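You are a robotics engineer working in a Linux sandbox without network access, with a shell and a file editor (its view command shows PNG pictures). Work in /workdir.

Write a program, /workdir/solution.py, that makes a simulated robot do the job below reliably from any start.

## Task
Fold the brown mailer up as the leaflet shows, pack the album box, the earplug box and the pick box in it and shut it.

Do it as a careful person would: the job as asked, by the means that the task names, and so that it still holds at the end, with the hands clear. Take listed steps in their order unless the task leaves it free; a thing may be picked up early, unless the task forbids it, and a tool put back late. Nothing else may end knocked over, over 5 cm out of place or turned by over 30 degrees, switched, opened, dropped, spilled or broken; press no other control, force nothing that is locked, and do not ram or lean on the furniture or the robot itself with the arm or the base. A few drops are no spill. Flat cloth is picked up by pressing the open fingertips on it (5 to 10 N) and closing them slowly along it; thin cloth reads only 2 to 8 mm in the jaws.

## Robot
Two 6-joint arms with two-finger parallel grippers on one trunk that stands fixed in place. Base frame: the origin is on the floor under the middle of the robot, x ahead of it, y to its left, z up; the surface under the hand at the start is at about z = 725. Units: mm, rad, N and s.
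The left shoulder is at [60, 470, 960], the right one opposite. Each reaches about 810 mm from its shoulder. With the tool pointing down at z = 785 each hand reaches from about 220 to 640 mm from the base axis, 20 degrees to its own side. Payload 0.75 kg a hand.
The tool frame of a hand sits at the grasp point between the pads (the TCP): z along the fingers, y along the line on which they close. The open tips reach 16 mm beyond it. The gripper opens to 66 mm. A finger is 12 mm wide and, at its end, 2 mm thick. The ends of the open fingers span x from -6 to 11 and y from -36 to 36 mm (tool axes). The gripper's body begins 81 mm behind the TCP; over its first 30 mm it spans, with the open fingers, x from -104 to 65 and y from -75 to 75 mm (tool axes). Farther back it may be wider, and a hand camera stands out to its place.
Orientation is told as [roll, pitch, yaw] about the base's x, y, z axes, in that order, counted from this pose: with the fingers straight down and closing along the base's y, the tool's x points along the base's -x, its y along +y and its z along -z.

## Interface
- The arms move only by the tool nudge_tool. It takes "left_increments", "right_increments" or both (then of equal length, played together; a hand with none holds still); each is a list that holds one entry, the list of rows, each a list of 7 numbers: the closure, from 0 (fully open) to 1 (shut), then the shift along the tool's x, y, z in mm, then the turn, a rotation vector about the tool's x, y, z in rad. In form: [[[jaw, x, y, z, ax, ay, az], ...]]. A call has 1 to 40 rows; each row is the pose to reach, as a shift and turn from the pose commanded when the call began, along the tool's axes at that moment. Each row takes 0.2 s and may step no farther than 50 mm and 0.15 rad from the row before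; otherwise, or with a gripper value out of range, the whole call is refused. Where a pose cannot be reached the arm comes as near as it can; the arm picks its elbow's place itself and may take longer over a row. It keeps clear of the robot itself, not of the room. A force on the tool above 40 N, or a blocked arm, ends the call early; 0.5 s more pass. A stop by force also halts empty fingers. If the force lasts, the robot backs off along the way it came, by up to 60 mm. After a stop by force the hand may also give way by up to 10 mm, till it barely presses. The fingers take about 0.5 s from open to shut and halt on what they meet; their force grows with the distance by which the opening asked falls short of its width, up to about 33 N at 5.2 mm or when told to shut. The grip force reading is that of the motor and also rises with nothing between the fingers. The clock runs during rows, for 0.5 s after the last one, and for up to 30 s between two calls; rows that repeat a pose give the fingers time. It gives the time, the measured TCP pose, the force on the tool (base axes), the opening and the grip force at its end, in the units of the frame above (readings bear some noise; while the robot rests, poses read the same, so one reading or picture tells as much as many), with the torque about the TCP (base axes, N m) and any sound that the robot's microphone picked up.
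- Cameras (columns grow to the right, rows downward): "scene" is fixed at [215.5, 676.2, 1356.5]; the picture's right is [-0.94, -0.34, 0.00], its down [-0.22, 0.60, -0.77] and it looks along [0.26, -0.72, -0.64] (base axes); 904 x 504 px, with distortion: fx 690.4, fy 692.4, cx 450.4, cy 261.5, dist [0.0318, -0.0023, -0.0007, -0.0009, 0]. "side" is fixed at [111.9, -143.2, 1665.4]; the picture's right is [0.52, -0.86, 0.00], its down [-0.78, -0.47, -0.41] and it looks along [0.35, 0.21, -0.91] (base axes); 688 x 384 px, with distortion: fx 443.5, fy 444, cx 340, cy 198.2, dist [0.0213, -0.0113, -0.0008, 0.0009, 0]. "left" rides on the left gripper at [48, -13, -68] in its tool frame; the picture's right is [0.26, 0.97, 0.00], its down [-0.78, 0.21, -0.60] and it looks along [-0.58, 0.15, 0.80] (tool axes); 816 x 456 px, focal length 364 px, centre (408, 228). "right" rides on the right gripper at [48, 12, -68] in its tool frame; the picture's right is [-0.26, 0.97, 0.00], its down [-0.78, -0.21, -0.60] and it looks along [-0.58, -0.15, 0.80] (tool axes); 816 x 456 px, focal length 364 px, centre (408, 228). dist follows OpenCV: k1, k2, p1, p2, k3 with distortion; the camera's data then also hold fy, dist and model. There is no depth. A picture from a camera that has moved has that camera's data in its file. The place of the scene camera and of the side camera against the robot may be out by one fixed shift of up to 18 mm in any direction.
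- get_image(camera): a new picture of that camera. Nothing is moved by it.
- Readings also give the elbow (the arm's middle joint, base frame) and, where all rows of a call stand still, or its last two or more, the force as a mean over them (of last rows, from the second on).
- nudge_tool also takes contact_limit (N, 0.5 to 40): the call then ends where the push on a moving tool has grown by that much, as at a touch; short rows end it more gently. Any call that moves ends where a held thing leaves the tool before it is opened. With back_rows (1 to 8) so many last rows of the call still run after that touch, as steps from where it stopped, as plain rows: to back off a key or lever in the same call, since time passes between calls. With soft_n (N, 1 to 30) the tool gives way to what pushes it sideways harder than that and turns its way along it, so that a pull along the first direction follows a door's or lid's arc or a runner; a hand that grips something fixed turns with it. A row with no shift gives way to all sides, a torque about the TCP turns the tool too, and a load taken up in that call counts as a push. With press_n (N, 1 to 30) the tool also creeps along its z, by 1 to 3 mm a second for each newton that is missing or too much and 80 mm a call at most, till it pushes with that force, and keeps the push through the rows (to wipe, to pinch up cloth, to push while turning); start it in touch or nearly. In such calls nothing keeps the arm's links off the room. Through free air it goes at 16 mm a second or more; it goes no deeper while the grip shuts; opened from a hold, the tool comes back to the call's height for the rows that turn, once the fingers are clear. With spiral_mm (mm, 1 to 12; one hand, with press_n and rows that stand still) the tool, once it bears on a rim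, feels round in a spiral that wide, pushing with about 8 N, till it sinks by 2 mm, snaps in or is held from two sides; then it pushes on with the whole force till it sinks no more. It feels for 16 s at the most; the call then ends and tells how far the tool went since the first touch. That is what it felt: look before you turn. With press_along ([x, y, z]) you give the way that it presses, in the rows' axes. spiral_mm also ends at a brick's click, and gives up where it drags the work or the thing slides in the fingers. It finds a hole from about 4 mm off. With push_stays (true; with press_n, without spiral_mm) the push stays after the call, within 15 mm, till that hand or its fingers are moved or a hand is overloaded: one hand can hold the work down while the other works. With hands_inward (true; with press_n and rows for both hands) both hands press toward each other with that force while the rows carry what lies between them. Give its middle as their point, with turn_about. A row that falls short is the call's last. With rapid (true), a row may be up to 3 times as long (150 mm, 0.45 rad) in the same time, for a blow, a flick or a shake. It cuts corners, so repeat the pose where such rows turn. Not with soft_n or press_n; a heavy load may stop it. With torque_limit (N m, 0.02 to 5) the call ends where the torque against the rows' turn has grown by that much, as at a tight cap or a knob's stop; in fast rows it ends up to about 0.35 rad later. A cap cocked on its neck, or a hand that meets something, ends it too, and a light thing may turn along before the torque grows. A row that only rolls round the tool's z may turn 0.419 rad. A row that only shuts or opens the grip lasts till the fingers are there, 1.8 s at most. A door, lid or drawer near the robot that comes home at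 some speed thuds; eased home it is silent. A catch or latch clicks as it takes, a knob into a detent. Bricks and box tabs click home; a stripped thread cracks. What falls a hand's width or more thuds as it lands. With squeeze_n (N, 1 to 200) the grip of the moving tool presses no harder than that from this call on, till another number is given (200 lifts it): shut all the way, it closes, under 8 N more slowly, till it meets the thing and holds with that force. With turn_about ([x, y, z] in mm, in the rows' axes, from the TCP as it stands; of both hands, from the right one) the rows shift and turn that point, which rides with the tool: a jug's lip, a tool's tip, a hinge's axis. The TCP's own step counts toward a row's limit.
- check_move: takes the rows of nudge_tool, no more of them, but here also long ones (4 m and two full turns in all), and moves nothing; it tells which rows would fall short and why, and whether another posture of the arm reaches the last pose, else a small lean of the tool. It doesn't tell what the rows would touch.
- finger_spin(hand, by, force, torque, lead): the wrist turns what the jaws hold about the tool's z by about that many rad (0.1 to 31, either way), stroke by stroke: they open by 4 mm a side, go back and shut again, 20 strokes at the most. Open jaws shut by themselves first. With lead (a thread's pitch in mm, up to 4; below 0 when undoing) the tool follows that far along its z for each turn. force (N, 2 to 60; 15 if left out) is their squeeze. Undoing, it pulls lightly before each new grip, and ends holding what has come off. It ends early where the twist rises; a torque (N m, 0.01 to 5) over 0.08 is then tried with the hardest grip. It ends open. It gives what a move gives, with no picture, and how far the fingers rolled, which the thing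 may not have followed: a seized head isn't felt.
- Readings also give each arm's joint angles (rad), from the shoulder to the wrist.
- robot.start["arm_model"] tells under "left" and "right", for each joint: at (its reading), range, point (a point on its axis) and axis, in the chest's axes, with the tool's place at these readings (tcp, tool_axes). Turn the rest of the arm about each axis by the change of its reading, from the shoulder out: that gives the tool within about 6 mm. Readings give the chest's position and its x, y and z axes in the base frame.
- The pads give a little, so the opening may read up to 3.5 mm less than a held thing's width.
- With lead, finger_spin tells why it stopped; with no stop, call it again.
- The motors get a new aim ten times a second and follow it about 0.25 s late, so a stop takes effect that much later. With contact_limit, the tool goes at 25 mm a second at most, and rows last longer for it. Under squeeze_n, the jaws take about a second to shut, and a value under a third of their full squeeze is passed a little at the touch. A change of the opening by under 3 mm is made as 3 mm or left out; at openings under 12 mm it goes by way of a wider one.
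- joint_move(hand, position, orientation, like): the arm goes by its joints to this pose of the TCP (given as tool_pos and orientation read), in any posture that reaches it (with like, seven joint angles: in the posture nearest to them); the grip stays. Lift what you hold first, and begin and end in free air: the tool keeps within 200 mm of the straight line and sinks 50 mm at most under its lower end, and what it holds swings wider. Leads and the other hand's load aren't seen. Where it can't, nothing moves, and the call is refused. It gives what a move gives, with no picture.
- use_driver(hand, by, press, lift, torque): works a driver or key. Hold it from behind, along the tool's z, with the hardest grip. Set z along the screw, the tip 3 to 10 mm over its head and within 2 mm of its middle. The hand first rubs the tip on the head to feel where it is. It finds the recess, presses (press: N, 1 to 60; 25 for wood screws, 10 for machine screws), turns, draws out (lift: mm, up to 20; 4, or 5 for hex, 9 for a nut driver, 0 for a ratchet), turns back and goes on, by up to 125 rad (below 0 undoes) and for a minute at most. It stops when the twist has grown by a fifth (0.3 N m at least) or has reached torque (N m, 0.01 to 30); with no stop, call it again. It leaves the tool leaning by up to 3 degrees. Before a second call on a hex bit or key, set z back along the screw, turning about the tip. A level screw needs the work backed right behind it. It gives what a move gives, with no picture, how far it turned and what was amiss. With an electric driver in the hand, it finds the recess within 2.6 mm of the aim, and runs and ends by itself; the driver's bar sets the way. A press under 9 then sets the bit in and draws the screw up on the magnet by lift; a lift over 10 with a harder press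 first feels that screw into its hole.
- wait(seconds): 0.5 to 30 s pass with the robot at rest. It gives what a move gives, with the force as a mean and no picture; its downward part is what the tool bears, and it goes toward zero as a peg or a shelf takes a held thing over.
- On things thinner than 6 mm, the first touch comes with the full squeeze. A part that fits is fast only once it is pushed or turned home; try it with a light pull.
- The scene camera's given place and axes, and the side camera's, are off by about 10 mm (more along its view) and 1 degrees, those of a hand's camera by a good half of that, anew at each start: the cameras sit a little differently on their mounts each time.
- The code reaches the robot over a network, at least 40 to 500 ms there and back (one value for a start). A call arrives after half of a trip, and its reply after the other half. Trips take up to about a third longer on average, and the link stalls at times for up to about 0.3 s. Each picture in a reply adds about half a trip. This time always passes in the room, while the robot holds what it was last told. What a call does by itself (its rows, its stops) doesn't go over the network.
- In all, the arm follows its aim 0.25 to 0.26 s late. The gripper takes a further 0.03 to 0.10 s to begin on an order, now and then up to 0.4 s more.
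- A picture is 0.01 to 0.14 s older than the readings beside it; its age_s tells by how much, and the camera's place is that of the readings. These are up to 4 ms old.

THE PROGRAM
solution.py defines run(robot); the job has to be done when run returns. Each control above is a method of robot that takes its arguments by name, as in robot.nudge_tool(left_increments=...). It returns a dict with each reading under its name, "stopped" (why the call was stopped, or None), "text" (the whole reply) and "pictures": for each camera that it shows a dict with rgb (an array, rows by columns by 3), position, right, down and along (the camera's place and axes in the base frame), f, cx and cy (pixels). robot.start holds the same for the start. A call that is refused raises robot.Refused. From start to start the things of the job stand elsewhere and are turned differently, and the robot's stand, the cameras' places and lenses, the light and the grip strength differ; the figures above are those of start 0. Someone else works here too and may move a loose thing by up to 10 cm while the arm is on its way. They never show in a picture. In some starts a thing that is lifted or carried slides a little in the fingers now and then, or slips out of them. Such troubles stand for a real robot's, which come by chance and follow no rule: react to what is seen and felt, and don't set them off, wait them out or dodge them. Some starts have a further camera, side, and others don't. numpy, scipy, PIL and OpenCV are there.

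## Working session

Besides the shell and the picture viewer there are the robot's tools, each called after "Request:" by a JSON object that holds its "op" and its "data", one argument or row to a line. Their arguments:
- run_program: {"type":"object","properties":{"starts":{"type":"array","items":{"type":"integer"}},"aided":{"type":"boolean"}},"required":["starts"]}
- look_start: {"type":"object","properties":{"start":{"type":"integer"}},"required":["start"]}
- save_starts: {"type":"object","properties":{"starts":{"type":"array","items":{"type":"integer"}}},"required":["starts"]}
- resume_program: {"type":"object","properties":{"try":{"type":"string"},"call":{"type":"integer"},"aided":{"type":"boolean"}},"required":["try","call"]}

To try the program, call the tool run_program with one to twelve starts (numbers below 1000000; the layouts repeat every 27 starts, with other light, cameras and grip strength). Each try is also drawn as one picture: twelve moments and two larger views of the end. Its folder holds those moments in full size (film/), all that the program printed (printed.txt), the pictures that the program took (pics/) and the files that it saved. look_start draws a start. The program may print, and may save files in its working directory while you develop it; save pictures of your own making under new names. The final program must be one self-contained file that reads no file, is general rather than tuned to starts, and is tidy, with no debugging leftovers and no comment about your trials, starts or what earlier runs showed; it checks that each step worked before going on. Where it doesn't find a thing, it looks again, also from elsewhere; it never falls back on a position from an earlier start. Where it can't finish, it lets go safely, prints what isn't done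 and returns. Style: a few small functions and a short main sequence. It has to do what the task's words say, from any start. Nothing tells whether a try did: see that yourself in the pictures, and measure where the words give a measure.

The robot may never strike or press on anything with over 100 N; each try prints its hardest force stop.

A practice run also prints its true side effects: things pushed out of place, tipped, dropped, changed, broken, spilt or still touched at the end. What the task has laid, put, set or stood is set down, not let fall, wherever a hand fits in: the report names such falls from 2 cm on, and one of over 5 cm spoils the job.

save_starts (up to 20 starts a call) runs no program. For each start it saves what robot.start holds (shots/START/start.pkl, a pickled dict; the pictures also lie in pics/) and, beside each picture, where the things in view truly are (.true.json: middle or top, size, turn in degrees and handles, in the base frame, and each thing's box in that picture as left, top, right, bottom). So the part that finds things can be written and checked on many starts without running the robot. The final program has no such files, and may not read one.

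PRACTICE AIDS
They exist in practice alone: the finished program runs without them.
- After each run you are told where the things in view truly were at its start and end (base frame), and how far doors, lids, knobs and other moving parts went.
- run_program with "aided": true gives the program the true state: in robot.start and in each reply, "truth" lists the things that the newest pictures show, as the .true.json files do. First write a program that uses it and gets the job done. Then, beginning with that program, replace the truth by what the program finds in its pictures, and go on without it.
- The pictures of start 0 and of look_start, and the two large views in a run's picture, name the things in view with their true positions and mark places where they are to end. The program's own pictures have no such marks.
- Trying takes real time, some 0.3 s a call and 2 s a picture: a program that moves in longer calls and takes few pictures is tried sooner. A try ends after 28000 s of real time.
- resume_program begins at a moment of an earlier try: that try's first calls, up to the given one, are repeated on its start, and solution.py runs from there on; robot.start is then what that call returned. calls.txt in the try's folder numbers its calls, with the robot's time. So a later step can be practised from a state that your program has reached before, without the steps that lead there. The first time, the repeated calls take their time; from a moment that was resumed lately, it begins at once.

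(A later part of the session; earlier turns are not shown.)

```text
truly, at the start (base frame, mm): brown mailer middle [315.0, 23.0, 726.0], turned -104.0 degrees; album box middle [482.0, 296.0, 733.0], turned 154.0 degrees; brown mailer inside top [319.0, 22.0, 728.0], turned -104.0 degrees; earplug box middle [451.0, -234.0, 733.0], turned -67.0 degrees; pick box middle [528.0, 191.0, 733.0], turned -15.0 degrees; brown mailer left inner wall middle [361.0, 213.0, 726.0], turned to -0.0 degrees (shut 90.0, open 0.0); brown mailer left wall top middle [352.0, 176.0, 726.0], turned to -0.0 degrees (shut 90.0, open 0.0); brown mailer left outer wall middle [343.0, 138.0, 726.0], turned to -0.0 degrees (shut 90.0, open 0.0); brown mailer right outer wall middle [287.0, -93.0, 726.0], turned to -0.0 degrees (shut 90.0, open 0.0); brown mailer right wall top middle [277.0, -131.0, 726.0], turned to -0.0 degrees (shut 90.0, open 0.0); brown mailer right front ear middle [210.0, -56.0, 726.0], turned to -0.0 degrees (shut 90.0, open 0.0); brown mailer left back ear middle [419.0, 102.0, 726.0], turned to 0.0 degrees (shut 90.0, open 0.0); brown mailer right back ear middle [371.0, -95.0, 726.0], turned to 0.0 degrees (shut 90.0, open 0.0); brown mailer right inner wall middle [268.0, -167.0, 726.0], turned to -0.0 degrees (shut 90.0, open 0.0); brown mailer front wall middle [233.0, 43.0, 726.0], turned to 0.0 degrees (shut 90.0, open 0.0); brown mailer back wall middle [397.0, 3.0, 726.0], turned to -0.0 degrees (shut 90.0, open 0.0)
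truly, at the end (base frame, mm): brown mailer left wall top middle [376.0, 81.0, 798.0], turned to 90.2 degrees (shut 90.0, open 0.0); brown mailer right wall top middle [378.0, -80.0, 797.0], turned to 90.4 degrees (shut 90.0, open 0.0); brown mailer left outer wall middle [376.0, 84.0, 762.0], turned to 89.6 degrees (shut 90.0, open 0.0); brown mailer left lid wing middle [379.0, 73.0, 770.0], turned to 88.2 degrees (shut 90.0, open 0.0); brown mailer right outer wall middle [378.0, -83.0, 762.0], turned to 89.6 degrees (shut 90.0, open 0.0); brown mailer right lid wing middle [381.0, -72.0, 770.0], turned to 88.2 degrees (shut 90.0, open 0.0); brown mailer left inner wall middle [376.0, 77.0, 763.0], turned to 90.1 degrees (shut 90.0, open 0.0); brown mailer right inner wall middle [378.0, -76.0, 763.0], turned to 89.9 degrees (shut 90.0, open 0.0); brown mailer lid middle [378.0, 1.0, 796.0], turned to 91.4 degrees (shut 90.0, open 0.0); brown mailer tuck flap middle [331.0, 0.0, 763.0], turned to 88.2 degrees (shut 90.0, open 0.0); brown mailer front wall middle [328.0, 0.0, 762.0], turned to 90.3 degrees (shut 90.0, open 0.0); brown mailer back wall middle [426.0, 1.0, 762.0], turned to 90.0 degrees (shut 90.0, open 0.0); mailer leaflet middle [694.0, 0.0, 858.0], turned -90.0 degrees
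truly, parts that move: brown mailer left inner wall turns from 90 (shut) to 0 (open) degrees: -0 at the start, -0 to 109 on the way, 90.1 at the end; brown mailer left wall top turns from 90 (shut) to 0 (open) degrees: -0 at the start, -0 to 97.9 on the way, 90.2 at the end; brown mailer left outer wall turns from 90 (shut) to 0 (open) degrees: -0 at the start, -2.1 to 90.3 on the way, 89.6 at the end; brown mailer right outer wall turns from 90 (shut) to 0 (open) degrees: -0 at the start, -0.1 to 90.3 on the way, 89.6 at the end; brown mailer right wall top turns from 90 (shut) to 0 (open) degrees: -0 at the start, -0 to 97.1 on the way, 90.4 at the end; brown mailer right front ear turns from 90 (shut) to 0 (open) degrees: -0 at the start, -21.1 to 153.9 on the way, 89.4 at the end; brown mailer left back ear turns from 90 (shut) to 0 (open) degrees: 0 at the start, -67.2 to 146.4 on the way, 89.4 at the end; brown mailer right back ear turns from 90 (shut) to 0 (open) degrees: 0 at the start, -67.2 to 141 on the way, 89.4 at the end
The mailer is folded, packed and shut.
cpu 82

start 277: the program ran to its end; ended at 1414 s after 639 calls; force stops 0; side effects: none; picture: runs/056_start277/film.png
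truly, at the start (base frame, mm): brown mailer middle [265.0, 54.0, 726.0], turned -100.0 degrees; album box middle [383.0, 299.0, 733.0], turned 147.0 degrees; brown mailer inside top [269.0, 54.0, 728.0], turned -100.0 degrees; earplug box middle [361.0, -208.0, 733.0], turned -88.0 degrees; pick box middle [536.0, 358.0, 733.0], turned -96.0 degrees; brown mailer right back ear middle [330.0, -60.0, 726.0], turned to 0.0 degrees (shut 90.0, open 0.0); brown mailer right outer wall middle [245.0, -63.0, 726.0], turned to -0.0 degrees (shut 90.0, open 0.0); brown mailer back wall middle [349.0, 40.0, 726.0], turned to -0.0 degrees (shut 90.0, open 0.0); brown mailer right wall top middle [238.0, -101.0, 726.0], turned to -0.0 degrees (shut 90.0, open 0.0); brown mailer right front ear middle [166.0, -32.0, 726.0], turned to -0.0 degrees (shut 90.0, open 0.0); brown mailer right inner wall middle [232.0, -139.0, 726.0], turned to -0.0 degrees (shut 90.0, open 0.0); brown mailer right lid wing middle [412.0, -71.0, 726.0], turned to 0.0 degrees (shut 90.0, open 0.0); brown mailer front wall middle [182.0, 69.0, 726.0], turned to 0.0 degrees (shut 90.0, open 0.0); brown mailer left inner wall middle [299.0, 247.0, 726.0], turned to -0.0 degrees (shut 90.0, open 0.0); brown mailer lid middle [430.0, 26.0, 726.0], turned to -0.0 degrees (shut 90.0, open 0.0); brown mailer left wall top middle [292.0, 210.0, 726.0], turned to -0.0 degrees (shut 90.0, open 0.0)
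truly, at the end (base frame, mm): brown mailer left wall top middle [368.0, 81.0, 798.0], turned to 90.0 degrees (shut 90.0, open 0.0); brown mailer right wall top middle [370.0, -80.0, 797.0], turned to 90.4 degrees (shut 90.0, open 0.0); brown mailer left outer wall middle [368.0, 84.0, 762.0], turned to 89.6 degrees (shut 90.0, open 0.0); brown mailer left lid wing middle [371.0, 73.0, 770.0], turned to 88.2 degrees (shut 90.0, open 0.0); brown mailer right outer wall middle [370.0, -83.0, 762.0], turned to 89.6 degrees (shut 90.0, open 0.0); brown mailer right lid wing middle [373.0, -72.0, 770.0], turned to 88.2 degrees (shut 90.0, open 0.0); brown mailer left inner wall middle [368.0, 77.0, 763.0], turned to 90.3 degrees (shut 90.0, open 0.0); brown mailer right inner wall middle [370.0, -76.0, 763.0], turned to 90.0 degrees (shut 90.0, open 0.0); brown mailer lid middle [370.0, 1.0, 796.0], turned to 91.4 degrees (shut 90.0, open 0.0); brown mailer tuck flap middle [323.0, 0.0, 763.0], turned to 88.2 degrees (shut 90.0, open 0.0); brown mailer front wall middle [320.0, 0.0, 762.0], turned to 90.2 degrees (shut 90.0, open 0.0); brown mailer back wall middle [418.0, 1.0, 762.0], turned to 90.2 degrees (shut 90.0, open 0.0); mailer leaflet middle [696.0, -4.0, 858.0], turned -90.0 degrees
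truly, parts that move: brown mailer right back ear turns from 90 (shut) to 0 (open) degrees: 0 at the start, -60.5 to 142.2 on the way, 89.4 at the end; brown mailer right outer wall turns from 90 (shut) to 0 (open) degrees: -0 at the start, -0.1 to 90.3 on the way, 89.6 at the end; brown mailer back wall turns from 90 (shut) to 0 (open) degrees: -0 at the start, -0 to 158.2 on the way, 90.2 at the end; brown mailer right wall top turns from 90 (shut) to 0 (open) degrees: -0 at the start, -0 to 97.6 on the way, 90.4 at the end; brown mailer right front ear turns from 90 (shut) to 0 (open) degrees: -0 at the start, -26.3 to 153.4 on the way, 89.4 at the end; brown mailer right inner wall turns from 90 (shut) to 0 (open) degrees: -0 at the start, -0.1 to 110.4 on the way, 90 at the end; brown mailer right lid wing turns from 90 (shut) to 0 (open) degrees: 0 at the start, -0.2 to 99.6 on the way, 88.2 at the end; brown mailer front wall turns from 90 (shut) to 0 (open) degrees: 0 at the start, 0 to 148 on the way, 90.2 at the end
Trying again: the earplug box does not lie still
Trying again: the earplug box does not lie still
Trying again: the earplug box does not lie still
Trying again: the pick box is not where it was seen
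The mailer is folded, packed and shut.
cpu 79

start 279: the program ran to its end; ended at 1301 s after 590 calls; force stops 0; side effects: none; picture: runs/056_start279/film.png
truly, at the start (base frame, mm): brown mailer middle [279.0, -80.0, 726.0], turned -120.0 degrees; album box middle [241.0, 156.0, 733.0], turned 113.0 degrees; brown mailer inside top [283.0, -82.0, 728.0], turned -120.0 degrees; earplug box middle [436.0, -361.0, 733.0], turned -36.0 degrees; pick box middle [514.0, 124.0, 733.0], turned -37.0 degrees; brown mailer left inner wall middle [378.0, 89.0, 726.0], turned to -0.0 degrees (shut 90.0, open 0.0); brown mailer left wall top middle [359.0, 56.0, 726.0], turned to -0.0 degrees (shut 90.0, open 0.0); brown mailer left outer wall middle [339.0, 22.0, 726.0], turned to -0.0 degrees (shut 90.0, open 0.0); brown mailer left back ear middle [402.0, -35.0, 726.0], turned to 0.0 degrees (shut 90.0, open 0.0); brown mailer left front ear middle [259.0, 49.0, 726.0], turned to -0.0 degrees (shut 90.0, open 0.0); brown mailer left lid wing middle [472.0, -80.0, 726.0], turned to 0.0 degrees (shut 90.0, open 0.0); brown mailer right lid wing middle [373.0, -249.0, 726.0], turned to 0.0 degrees (shut 90.0, open 0.0); brown mailer tuck flap middle [492.0, -205.0, 726.0], turned to -0.0 degrees (shut 90.0, open 0.0); brown mailer back wall middle [352.0, -123.0, 726.0], turned to -0.0 degrees (shut 90.0, open 0.0); brown mailer lid middle [424.0, -165.0, 726.0], turned to -0.0 degrees (shut 90.0, open 0.0); brown mailer right back ear middle [299.0, -210.0, 726.0], turned to 0.0 degrees (shut 90.0, open 0.0)
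truly, at the end (base frame, mm): brown mailer left wall top middle [372.0, 75.0, 798.0], turned to 89.7 degrees (shut 90.0, open 0.0); brown mailer right wall top middle [370.0, -86.0, 798.0], turned to 90.1 degrees (shut 90.0, open 0.0); brown mailer left outer wall middle [372.0, 78.0, 762.0], turned to 89.6 degrees (shut 90.0, open 0.0); brown mailer left lid wing middle [375.0, 67.0, 771.0], turned to 88.2 degrees (shut 90.0, open 0.0); brown mailer right outer wall middle [370.0, -89.0, 762.0], turned to 89.6 degrees (shut 90.0, open 0.0); brown mailer right lid wing middle [374.0, -78.0, 771.0], turned to 88.2 degrees (shut 90.0, open 0.0); brown mailer left inner wall middle [372.0, 71.0, 763.0], turned to 90.6 degrees (shut 90.0, open 0.0); brown mailer right inner wall middle [370.0, -83.0, 763.0], turned to 90.2 degrees (shut 90.0, open 0.0); brown mailer lid middle [373.0, -6.0, 797.0], turned to 91.4 degrees (shut 90.0, open 0.0); brown mailer tuck flap middle [325.0, -5.0, 764.0], turned to 88.2 degrees (shut 90.0, open 0.0); brown mailer front wall middle [322.0, -5.0, 762.0], turned to 90.6 degrees (shut 90.0, open 0.0); brown mailer back wall middle [420.0, -6.0, 762.0], turned to 89.8 degrees (shut 90.0, open 0.0); mailer leaflet middle [696.0, -185.0, 858.0], turned -90.0 degrees
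truly, parts that move: brown mailer left inner wall turns from 90 (shut) to 0 (open) degrees: -0 at the start, -0 to 109 on the way, 90.6 at the end; brown mailer left wall top turns from 90 (shut) to 0 (open) degrees: -0 at the start, -0 to 98 on the way, 89.7 at the end; brown mailer left outer wall turns from 90 (shut) to 0 (open) degrees: -0 at the start, -1.4 to 90.3 on the way, 89.6 at the end; brown mailer left back ear turns from 90 (shut) to 0 (open) degrees: 0 at the start, -62.8 to 148 on the way, 89.4 at the end; brown mailer left front ear turns from 90 (shut) to 0 (open) degrees: -0 at the start, -25.6 to 153.5 on the way, 89.4 at the end; brown mailer left lid wing turns from 90 (shut) to 0 (open) degrees: 0 at the start, -4 to 119.2 on the way, 88.2 at the end; brown mailer right lid wing turns from 90 (shut) to 0 (open) degrees: 0 at the start, -0.2 to 99.3 on the way, 88.2 at the end; brown mailer tuck flap turns from 90 (shut) to 0 (open) degrees: -0 at the start, -0.7 to 124.3 on the way, 88.2 at the end
The mailer is folded, packed and shut.
cpu 74

start 281: the program ran to its end; ended at 1469 s after 653 calls; force stops 0; side effects: none; picture: runs/056_start281/film.png
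truly, at the start (base frame, mm): brown mailer middle [362.0, -7.0, 726.0], turned -56.0 degrees; album box middle [466.0, 290.0, 733.0], turned -95.0 degrees; brown mailer inside top [366.0, -5.0, 728.0], turned -56.0 degrees; earplug box middle [597.0, -161.0, 733.0], turned 3.0 degrees; pick box middle [663.0, 268.0, 733.0], turned -50.0 degrees; brown mailer right front ear middle [350.0, -138.0, 726.0], turned to -0.0 degrees (shut 90.0, open 0.0); brown mailer front wall middle [293.0, -54.0, 726.0], turned to 0.0 degrees (shut 90.0, open 0.0); brown mailer right outer wall middle [429.0, -106.0, 726.0], turned to -0.0 degrees (shut 90.0, open 0.0); brown mailer left back ear middle [375.0, 123.0, 726.0], turned to 0.0 degrees (shut 90.0, open 0.0); brown mailer left lid wing middle [446.0, 167.0, 726.0], turned to 0.0 degrees (shut 90.0, open 0.0); brown mailer right wall top middle [451.0, -138.0, 726.0], turned to -0.0 degrees (shut 90.0, open 0.0); brown mailer left wall top middle [274.0, 124.0, 726.0], turned to -0.0 degrees (shut 90.0, open 0.0); brown mailer left inner wall middle [253.0, 155.0, 726.0], turned to -0.0 degrees (shut 90.0, open 0.0); brown mailer left outer wall middle [296.0, 92.0, 726.0], turned to -0.0 degrees (shut 90.0, open 0.0); brown mailer right inner wall middle [472.0, -170.0, 726.0], turned to -0.0 degrees (shut 90.0, open 0.0); brown mailer right back ear middle [488.0, -45.0, 726.0], turned to 0.0 degrees (shut 90.0, open 0.0)
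truly, at the end (base frame, mm): brown mailer right wall top middle [374.0, -76.0, 797.0], turned to 90.5 degrees (shut 90.0, open 0.0); brown mailer left wall top middle [374.0, 84.0, 798.0], turned to 90.0 degrees (shut 90.0, open 0.0); brown mailer right outer wall middle [374.0, -80.0, 762.0], turned to 89.6 degrees (shut 90.0, open 0.0); brown mailer right lid wing middle [378.0, -69.0, 770.0], turned to 88.2 degrees (shut 90.0, open 0.0); brown mailer left lid wing middle [377.0, 77.0, 770.0], turned to 88.2 degrees (shut 90.0, open 0.0); brown mailer left outer wall middle [374.0, 87.0, 762.0], turned to 89.6 degrees (shut 90.0, open 0.0); brown mailer right inner wall middle [374.0, -73.0, 763.0], turned to 89.9 degrees (shut 90.0, open 0.0); brown mailer left inner wall middle [374.0, 81.0, 763.0], turned to 90.3 degrees (shut 90.0, open 0.0); brown mailer lid middle [376.0, 4.0, 796.0], turned to 91.4 degrees (shut 90.0, open 0.0); brown mailer tuck flap middle [328.0, 4.0, 763.0], turned to 88.2 degrees (shut 90.0, open 0.0); brown mailer front wall middle [325.0, 4.0, 762.0], turned to 90.4 degrees (shut 90.0, open 0.0); brown mailer back wall middle [423.0, 4.0, 762.0], turned to 89.9 degrees (shut 90.0, open 0.0)
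truly, parts that move: brown mailer right front ear turns from 90 (shut) to 0 (open) degrees: -0 at the start, -26.8 to 153.4 on the way, 89.4 at the end; brown mailer front wall turns from 90 (shut) to 0 (open) degrees: 0 at the start, 0 to 148.2 on the way, 90.4 at the end; brown mailer right outer wall turns from 90 (shut) to 0 (open) degrees: -0 at the start, -0.1 to 90.3 on the way, 89.6 at the end; brown mailer left back ear turns from 90 (shut) to 0 (open) degrees: 0 at the start, -64.8 to 142.4 on the way, 89.4 at the end; brown mailer left lid wing turns from 90 (shut) to 0 (open) degrees: 0 at the start, -6.5 to 119.4 on the way, 88.2 at the end; brown mailer right wall top turns from 90 (shut) to 0 (open) degrees: -0 at the start, -0 to 95.7 on the way, 90.5 at the end; brown mailer left wall top turns from 90 (shut) to 0 (open) degrees: -0 at the start, -0 to 97.8 on the way, 90 at the end; brown mailer left inner wall turns from 90 (shut) to 0 (open) degrees: -0 at the start, -0 to 110 on the way, 90.3 at the end
lift_front: these creases did not stay folded: [('front ear', 1)]
The mailer is folded, packed and shut.
cpu 87
```

```bash
cd /workdir && ls && diff -r s2 s2_056 && echo same; wc -l s2/*.py; cat build2.py
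```

```text
S.pkl
S1.pkl
an1.py
an2.py
an3.py
build.py
build2.py
chroma.py
cnt.py
cs.py
d1.py
d2.py
d3.py
d4.py
d5.py
design.py
dev.py
dry.py
dry2.py
e3.py
ear.py
ear2.py
ed.py
fit0.py
fit1.py
fit2.py
gf.py
hist.py
it.py
km.py
lib2.py
low.npy
mont.py
path_clear.py
pen.py
pen2.py
pics
pr.py
re3.py
rect.py
rect2.py
rf.pkl
rf.py
rl.py
runs
s2
s2_048
s2_049
s2_056
s2_old
sat.py
scan.py
sh.py
shape.py
shots
show.py
sol_048_dev.py
solution.py
src
st.py
start0
summ.py
t1.py
t2.py
t3.py
t4.py
t5.py
t6.py
t7.py
top.py
tr.py
vw.py
wd.py
zc.py
same
  130 s2/a_kin.py
   65 s2/b_model.py
  157 s2/c_motion.py
  180 s2/d_vision.py
  168 s2/e_find.py
  731 s2/f_ops.py
  275 s2/g_main.py
  142 s2/z_dev.py
 1848 total
# build2.py [final] [aided] [until=stage] [from=run:stage]
import sys,pickle,glob,base64
A=dict((a.split('=')+[1])[:2] for a in sys.argv[1:])
src=''.join(open(f).read() for f in sorted(glob.glob('/workdir/s2/[a-y]_*.py')))
if 'final' not in A:
    blob=stage=None
    if 'from' in A:
        run,stage=A['from'].split(':'); d=sorted(glob.glob(f'/workdir/runs/{run}*'))[0]; L=pickle.load(open(d+'/log.pkl','rb'))
        for i,(n,k,r) in enumerate(L):
            for tag,c in r.get('notes',[]):
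                if tag=='checkpoint' and c['name']==stage and blob is None: blob=base64.b64encode(pickle.dumps(c['state'])).decode(); at=i
        last=int(open(d+'/calls.txt').read().split('\n')[-2].split()[0]); print('try',d.split('/')[-1],'call',last-(len(L)-1-at))
    src+=open('/workdir/s2/z_dev.py').read()+f'\n\nAIDED = {"aided" in A}\nUNTIL = {A.get("until")!r}\nBLOB = {blob!r}\nSTAGE = {stage!r}\nSPLIT = {A.get("split")!r}\n'
open('/workdir/solution.py','w').write(src); compile(src,'solution.py','exec')
```

```bash
cd /workdir && cat s2/a_kin.py s2/b_model.py s2/c_motion.py
```

```text
"""Folds a roll-end mailer with two arms, packs three small boxes in it and shuts it.

Lengths are in mm and forces in N. The mailer's frame has its origin under the middle of the base, with u toward the lid and
v to the left. A pose on the table is (x, y, z, turn about z).
"""
from collections import namedtuple

import cv2
import numpy as np
from scipy.ndimage import binary_fill_holes
from scipy.optimize import least_squares
from scipy.spatial.transform import Rotation


class Failed(Exception):
    """A step could not be done."""


class Stopped(Failed):
    """The robot ended a move early."""


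class Lost(Failed):
    """A thing is not where it should be."""


# ---------------------------------------------------------------- geometry

DOWN = np.diag([-1.0, 1.0, -1.0])


def rx(a):
    c, s = np.cos(a), np.sin(a)
    return np.array([[1, 0, 0], [0, c, -s], [0, s, c]])


def ry(a):
    c, s = np.cos(a), np.sin(a)
    return np.array([[c, 0, s], [0, 1, 0], [-s, 0, c]])


def rz(a):
    c, s = np.cos(a), np.sin(a)
    return np.array([[c, -s, 0], [s, c, 0], [0, 0, 1]])


def rotvec(R):
    return cv2.Rodrigues(np.ascontiguousarray(R, float))[0].ravel()


def rotmat(w):
    return cv2.Rodrigues(np.asarray(w, float))[0]


def tool(yaw=0.0, lean=0.0, toward=0.0):
    """Tool axes: turned by yaw, then leant so that the hand's body moves toward that bearing (all in degrees)."""
    yaw, lean, toward = np.radians([yaw, lean, toward])
    return rotmat(lean * np.array([-np.sin(toward), np.cos(toward), 0])) @ rz(yaw) @ DOWN


def placed(pose, points):
    """Points of a thing's own frame in the base frame."""
    return np.asarray(points, float) @ rz(pose[3]).T + pose[:3]


# ---------------------------------------------------------------- kinematics

SIDE = {"left": 1, "right": -1}
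UPPER_ARM, FOREARM, HAND, TIP = np.array([59.55, 0.0, 300.0]), 300.0, 199.7, 16.0
JOINT_RANGE = np.array([[-3.05, 3.05], [-1.81, 1.22], [0.035, 3.1], [-3.05, 3.05], [-1.83, 2.19], [-3.05, 3.05]])


def shoulder(hand):
    return np.array([60.0, 470.0 * SIDE[hand], 960.0])


def joints_of(reply, hand):
    q, s = reply[hand + "_joint angles"], -SIDE[hand]
    return np.array([s * q[0], q[1], q[3], s * q[4], q[5], s * q[6]])


def chain(hand, q):
    """The joints' axes, points on them, and the TCP's place and axes."""
    turret = rz(q[0])
    upper = turret @ ry(q[1])
    fore = upper @ ry(q[2])
    rolled = fore @ rz(q[3])
    R = rolled @ ry(q[4]) @ rz(q[5])
    start = shoulder(hand)
    elbow = start + upper @ UPPER_ARM
    wrist = elbow + FOREARM * fore[:, 2]
    axes = np.array([turret[:, 2], turret[:, 1], turret[:, 1], fore[:, 2], rolled[:, 1], R[:, 2]])
    return axes, np.array([start, start, elbow, wrist, wrist, wrist]), wrist + HAND * R[:, 2], R


def fk(hand, q):
    return chain(hand, q)[2:]


def ik(hand, p, R):
    w = p - HAND * R[:, 2] - shoulder(hand)
    upper, lean = np.linalg.norm(UPPER_ARM), np.arctan2(UPPER_ARM[0], UPPER_ARM[2])
    bend = np.arccos(np.clip((w @ w - upper ** 2 - FOREARM ** 2) / (2 * upper * FOREARM), -1, 1))
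    q0 = np.arctan2(w[1], w[0])
    q1 = np.arctan2(np.hypot(w[0], w[1]), w[2]) - np.arctan2(FOREARM * np.sin(bend), upper + FOREARM * np.cos(bend)) - lean
    q2 = bend + lean
    W = (rz(q0) @ ry(q1 + q2)).T @ R
    return np.array([q0, q1, q2, np.arctan2(W[1, 2], W[0, 2]), np.arccos(np.clip(W[2, 2], -1, 1)), np.arctan2(W[2, 1], -W[2, 0])])


def gravity_torque(hand, q):
    """The rough torque (N m) that the arm's own weight puts on each joint."""
    axes, points, _, R = chain(hand, q)
    links = [((points[1] + points[2]) / 2, 0.8, 2), ((points[2] + points[3]) / 2, 1.2, 4), (points[3] + R @ [-15, 0, 95], 0.85, 6)]
    torque = np.zeros(6)
    for centre, mass, n in links:
        lever = (centre - points[:n]) / 1000
        torque[:n] += 9.81 * mass * (axes[:n, 1] * lever[:, 0] - axes[:n, 0] * lever[:, 1])
    return torque


def joint_error(hand, q, errors):
    """What the joints' offsets and the links' sag add to the readings q."""
    error = errors[:6].copy()
    error[1:3] += errors[6:8] * gravity_torque(hand, q)[1:3]
    return error


def true_pose(hand, q, errors):
    return fk(hand, q + joint_error(hand, q, errors))


# ---------------------------------------------------------------- the things

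TABLE_Z, TABLE_HALF, CARD = 725.0, 375, 2.8
BOXES = {"earplug": (80, 48, 16), "pick": (70, 45, 16), "album": (95, 50, 16)}


def mirrored(half):
    return np.vstack([half, np.array(half)[::-1] * [1, -1]])


def panels():
    """For each panel: its parent, a point of its crease, the way that it lies from there, and its outline on the flat blank."""
    table = {
        "base": (None, (0, 0), (1, 0), mirrored([(-50.4, 83), (50.4, 83)])),
        "front": ("base", (-49, 0), (-1, 0), mirrored([(-119.5, 80), (-49, 80)])),
        "back": ("base", (49, 0), (1, 0), mirrored([(49, 80), (120, 80)])),
        "lid": ("back", (120, 0), (1, 0), mirrored([(120, 72), (214.4, 72)])),
        "tuck": ("lid", (214.4, 0), (1, 0), mirrored([(214.4, 67.4), (257, 67.4), (265.3, 65.8), (272.6, 61.1), (277.5, 53.9), (279.2, 45.3)]))}
    halves = [
        ("front ear", "front", 80, [(-117.5, 80), (-116.4, 99.5), (-102, 124.7), (-56, 124.7), (-52, 120.7), (-52, 80)]),
        ("back ear", "back", 80, [(52, 80), (52, 120.7), (56, 124.7), (102, 124.7), (116.4, 99.5), (117.5, 80)]),
        ("wing", "lid", 72, [(122, 72), (127.5, 92.9), (133, 103), (140.9, 113.6), (150.6, 123.8), (162.7, 133.8), (186, 133.8), (207.4, 72)]),
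        ("outer", "base", 83, [(-50.5, 83), (-50.5, 154.4), (50.5, 154.4), (50.5, 83)]),
        ("top", "outer", 154.4, [(-46.5, 154.4), (-46.5, 161), (46.5, 161), (46.5, 154.4)]),
        ("inner", "top", 161, [(-46.5, 161), (-43.4, 229.9), (43.4, 229.9), (46.5, 161)])]
    for side in SIDE.values():
        for name, parent, v, outline in halves:
            table[name, side] = (parent if parent in table else (parent, side), (0, v * side), (0, side), np.array(outline) * [1, side])
    return table


PANELS = panels()
OUTLINE = mirrored([(-119.5, 10), (-119.5, 80), (-117.5, 80), (-116.4, 99.5), (-102, 124.7), (-56, 124.7), (-52, 120.7), (-52, 87),
                    (-50.5, 87), (-50.5, 154.2), (-46.5, 154.2), (-43.4, 229.9), (-10, 229.9), (-8, 232.7), (8, 232.7), (10, 229.9),
                    (43.4, 229.9), (46.5, 154.2), (50.5, 154.2), (50.5, 87), (52, 87), (52, 120.7), (56, 124.7), (102, 124.7),
                    (116.4, 99.5), (117.5, 80), (119.5, 80), (122, 71.6), (124.3, 82.8), (127.5, 92.9), (133, 103), (140.9, 113.6),
                    (150.6, 123.8), (162.7, 133.8), (186, 133.8), (207.4, 73.6), (213.7, 73.8), (214.8, 67.4), (257, 67.4),
                    (265.3, 65.8), (272.6, 61.1), (277.5, 53.9), (279.2, 45.3)])


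def folded(angles, panel, points):
    """Where points of a panel of the flat blank get to when the creases have these angles (degrees)."""
    points = np.asarray(points, float)
    while panel != "base":
        parent, crease, direction, _ = PANELS[panel]
        if angles.get(panel):
            pivot = np.array([*crease, CARD / 2])
            points = (points - pivot) @ rotmat(np.radians(angles[panel]) * np.array([direction[1], -direction[0], 0])).T + pivot
        panel = parent
    return points


def face(angles, panel, point, force=0.0):
    """A point on a panel's outer face, and the push that folds the panel from there."""
    place, inside = folded(angles, panel, [(*point, 0), (*point, 1)])
    return place, force * (inside - place)


def prism(outline, height):
    return np.array([(*point, z) for z in (0, height) for point in outline], float)


SOLIDS = {panel: prism(outline, CARD) for panel, (_, _, _, outline) in PANELS.items()}


# ---------------------------------------------------------------- motion

SAG = np.array([0, 2.25, 2.6, 15, 20, 0]) / 1000
FRICTION = np.array([4.5, 6.0, 10.5, 5.0, 5.0, 7.0]) / 1000
FRICTION_PER_LOAD = np.array([0, 0.85, 0, 0, 0, 0]) / 1000
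STIFFNESS = np.array([55.0, 250.0, 220.0, 80.0, 80.0, 30.0])

# A waypoint: the place between the fingertips, the tool's axes, the opening, and the push of the fingertips.
Step = namedtuple("Step", "p R width push", defaults=[np.zeros(3)])


class Arm:
    """One arm, with a model of its errors and of its soft joints."""

    def __init__(self, body, hand):
        self.body, self.hand, self.side = body, hand, SIDE[hand]
        self.errors, self.lag, self.sense = np.zeros(14), np.zeros((2, 6)), np.zeros(6)
        self.read(body.robot.start)
        self.resync(self.width)

    def read(self, reply):
        self.q, self.width, self.grip = joints_of(reply, self.hand), reply[self.hand + "_gripper_width"], reply[self.hand + "_finger_force"]

    def resync(self, width):
        self.sent, self.goal = fk(self.hand, self.q), Step(*self.pose(), width)

    def pose(self):
        p, R = true_pose(self.hand, self.q, self.errors)
        return p + TIP * R[:, 2], R

    def joints(self, step):
        """The joint readings at which the fingertips really are at this waypoint."""
        q = ik(self.hand, step.p - TIP * step.R[:, 2], step.R)
        return q - joint_error(self.hand, q, self.errors)

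    def step_at(self, q, width):
        p, R = true_pose(self.hand, q, self.errors)
        return Step(p + TIP * R[:, 2], R, width)

    def aim(self, q, sense, push):
        """The joint command that brings the soft joints to q, turning in that sense, with the fingertips pushing so."""
        load = gravity_torque(self.hand, q)
        axes, points, p, R = chain(self.hand, q)
        strain = np.cross(axes, (p + TIP * R[:, 2] - points) / 1000) @ push / STIFFNESS
        learnt = self.lag.mean(0) + sense * (self.lag[1] - self.lag[0]) / 2
        return q - SAG * load + sense * (FRICTION + FRICTION_PER_LOAD * abs(load)) + learnt + strain

    def commands(self, steps):
        """Joint commands and openings that follow these waypoints; the jaws may skip a small last step, so they shut in a large one."""
        last, sense = (self.joints(self.goal), self.sense) if self.goal.push.any() else (self.q.copy(), np.zeros(6))
        out = []
        for step in steps:
            q = self.joints(step)
            turns = abs(q - last) > 0.0012
            sense, last = np.where(turns, np.sign(q - last), sense), np.where(turns, q, last)
            out.append((self.aim(q, sense, step.push), step.width if step.width > 3.1 else 0.0))
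        self.sense, self.goal = sense, steps[-1]
        return out

    def learn(self):
        """Takes note of how far each joint stays behind after a move through free air."""
        miss = self.joints(self.goal) - self.q
        for j in np.flatnonzero(self.sense):
            self.lag[int(self.sense[j] > 0), j] += 0.3 * np.clip(miss[j], -0.006, 0.006)

    def ease(self, step):
        """How far, roughly in degrees, a waypoint is from the arm's limits and from a straight wrist."""
        q = self.joints(step)
        reach = np.linalg.norm(UPPER_ARM) + FOREARM - np.linalg.norm(step.p - (TIP + HAND) * step.R[:, 2] - shoulder(self.hand))
        return min(reach, np.degrees(min(q[4] - 0.1, *(q - JOINT_RANGE[:, 0]), *(JOINT_RANGE[:, 1] - q))))

    def move(self, path, speed=100, **options):
        self.body.move({self: path}, speed, **options)

    def travel(self, step, speed=220):
        self.body.travel({self: step}, speed)


def blend(a, b, t):
    return Step(a.p + t * (b.p - a.p), a.R @ rotmat(t * rotvec(a.R.T @ b.R)), a.width + t * (b.width - a.width), a.push + t * (b.push - a.push))


def span(a, b):
    return max(np.linalg.norm(b.p - a.p), 330 * np.linalg.norm(rotvec(a.R.T @ b.R)), abs(b.width - a.width) / 2, np.linalg.norm(b.push - a.push), 0.01)


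def timed(paths, speed):
    """Cuts paths with equally many waypoints into rows that are played together, easing in and out."""
    spans = np.max([[span(a, b) for a, b in zip(path, path[1:])] for path in paths], axis=0)
    marks = np.r_[0, np.cumsum(spans)]
    stride, done, stops = speed / 5, 0.0, []
    while done < marks[-1]:
        done += min(stride, max(0.6 * (marks[-1] - done), 2.0), max(1.5 * done, 0.5 * stride))
        stops.append(done)
    parts = np.interp(stops, marks, np.arange(len(marks)))
    index = np.minimum(parts.astype(int), len(spans) - 1)
    return [[blend(path[i], path[i + 1], part - i) for part, i in zip(parts, index)] for path in paths]


class Body:
    """Both arms, and what is known of the things on the table."""

    def __init__(self, robot):
        self.robot, self.heard = robot, ""
        self.left, self.right = self.arms = [Arm(self, hand) for hand in SIDE]
        self.mailer, self.angles, self.fast, self.boxes, self.table = None, {}, set(), {}, None
        self.cameras = {name: None for name in robot.start["pictures"] if name not in SIDE}

    def take(self, reply):
        for arm in self.arms:
            arm.read(reply)
        self.heard = reply.get("heard") or ""
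        return reply

    def send(self, commands, **options):
        for first in range(0, len(next(iter(commands.values()))), 40):
            rows = {arm.hand + "_increments": [[]] for arm in commands}
            for arm, command in commands.items():
                p0, R0 = arm.sent
                for q, width in command[first:first + 40]:
                    arm.sent = p, R = fk(arm.hand, q)
                    row = [np.clip(1 - width / 66, 0, 1), *(R0.T @ (p - p0)), *rotvec(R0.T @ R)]
                    rows[arm.hand + "_increments"][0].append([round(float(x), 5) for x in row])
            reply = self.take(self.robot.nudge_tool(**rows, **options))
            stopped = reply["stopped"] or next((key for key in reply if "out of reach" in key), None)
            if stopped:
                for arm in commands:
                    arm.resync(arm.goal.width)
                raise Stopped(stopped)

    def move(self, paths, speed=100, free=False, hold=0, rest=True, **options):
        """Moves each arm through its waypoints. Free moves touch nothing; with rest, the joints' friction is let off at the end."""
        count = max(map(len, paths.values()))
        rows = timed([[arm.goal, *path, *path[-1:] * (count - len(path))] for arm, path in paths.items()], speed)
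        commands = {}
        for arm, steps in zip(paths, rows):
            commands[arm] = arm.commands(steps + steps[-1:] * (1 + hold))
            if rest:
                commands[arm].append((arm.aim(arm.joints(arm.goal), arm.sense / 2, arm.goal.push), arm.goal.width))
        self.send(commands, **options)
        if free:
            for arm in paths:
                arm.learn()

    def travel(self, goals, speed=220):
        """Takes hands through free air to these waypoints, by their joints."""
        paths = {arm: [arm.step_at(q, goal.width) for q in np.linspace(arm.joints(arm.goal), arm.joints(goal), 13)[1:-1]] + [goal]
                 for arm, goal in goals.items()}
        self.move(paths, speed, free=True)

    def jump(self, arm, step):
        """Goes to a waypoint in free air; from then on the commanded pose is known exactly."""
        arm.sent, arm.goal = fk(arm.hand, arm.aim(arm.joints(step), 0, step.push)), step
        angles = Rotation.from_matrix(arm.sent[1] @ DOWN).as_euler("xyz")
        self.take(self.robot.joint_move(hand=arm.hand, position=arm.sent[0].tolist(), orientation=angles.tolist()))
```

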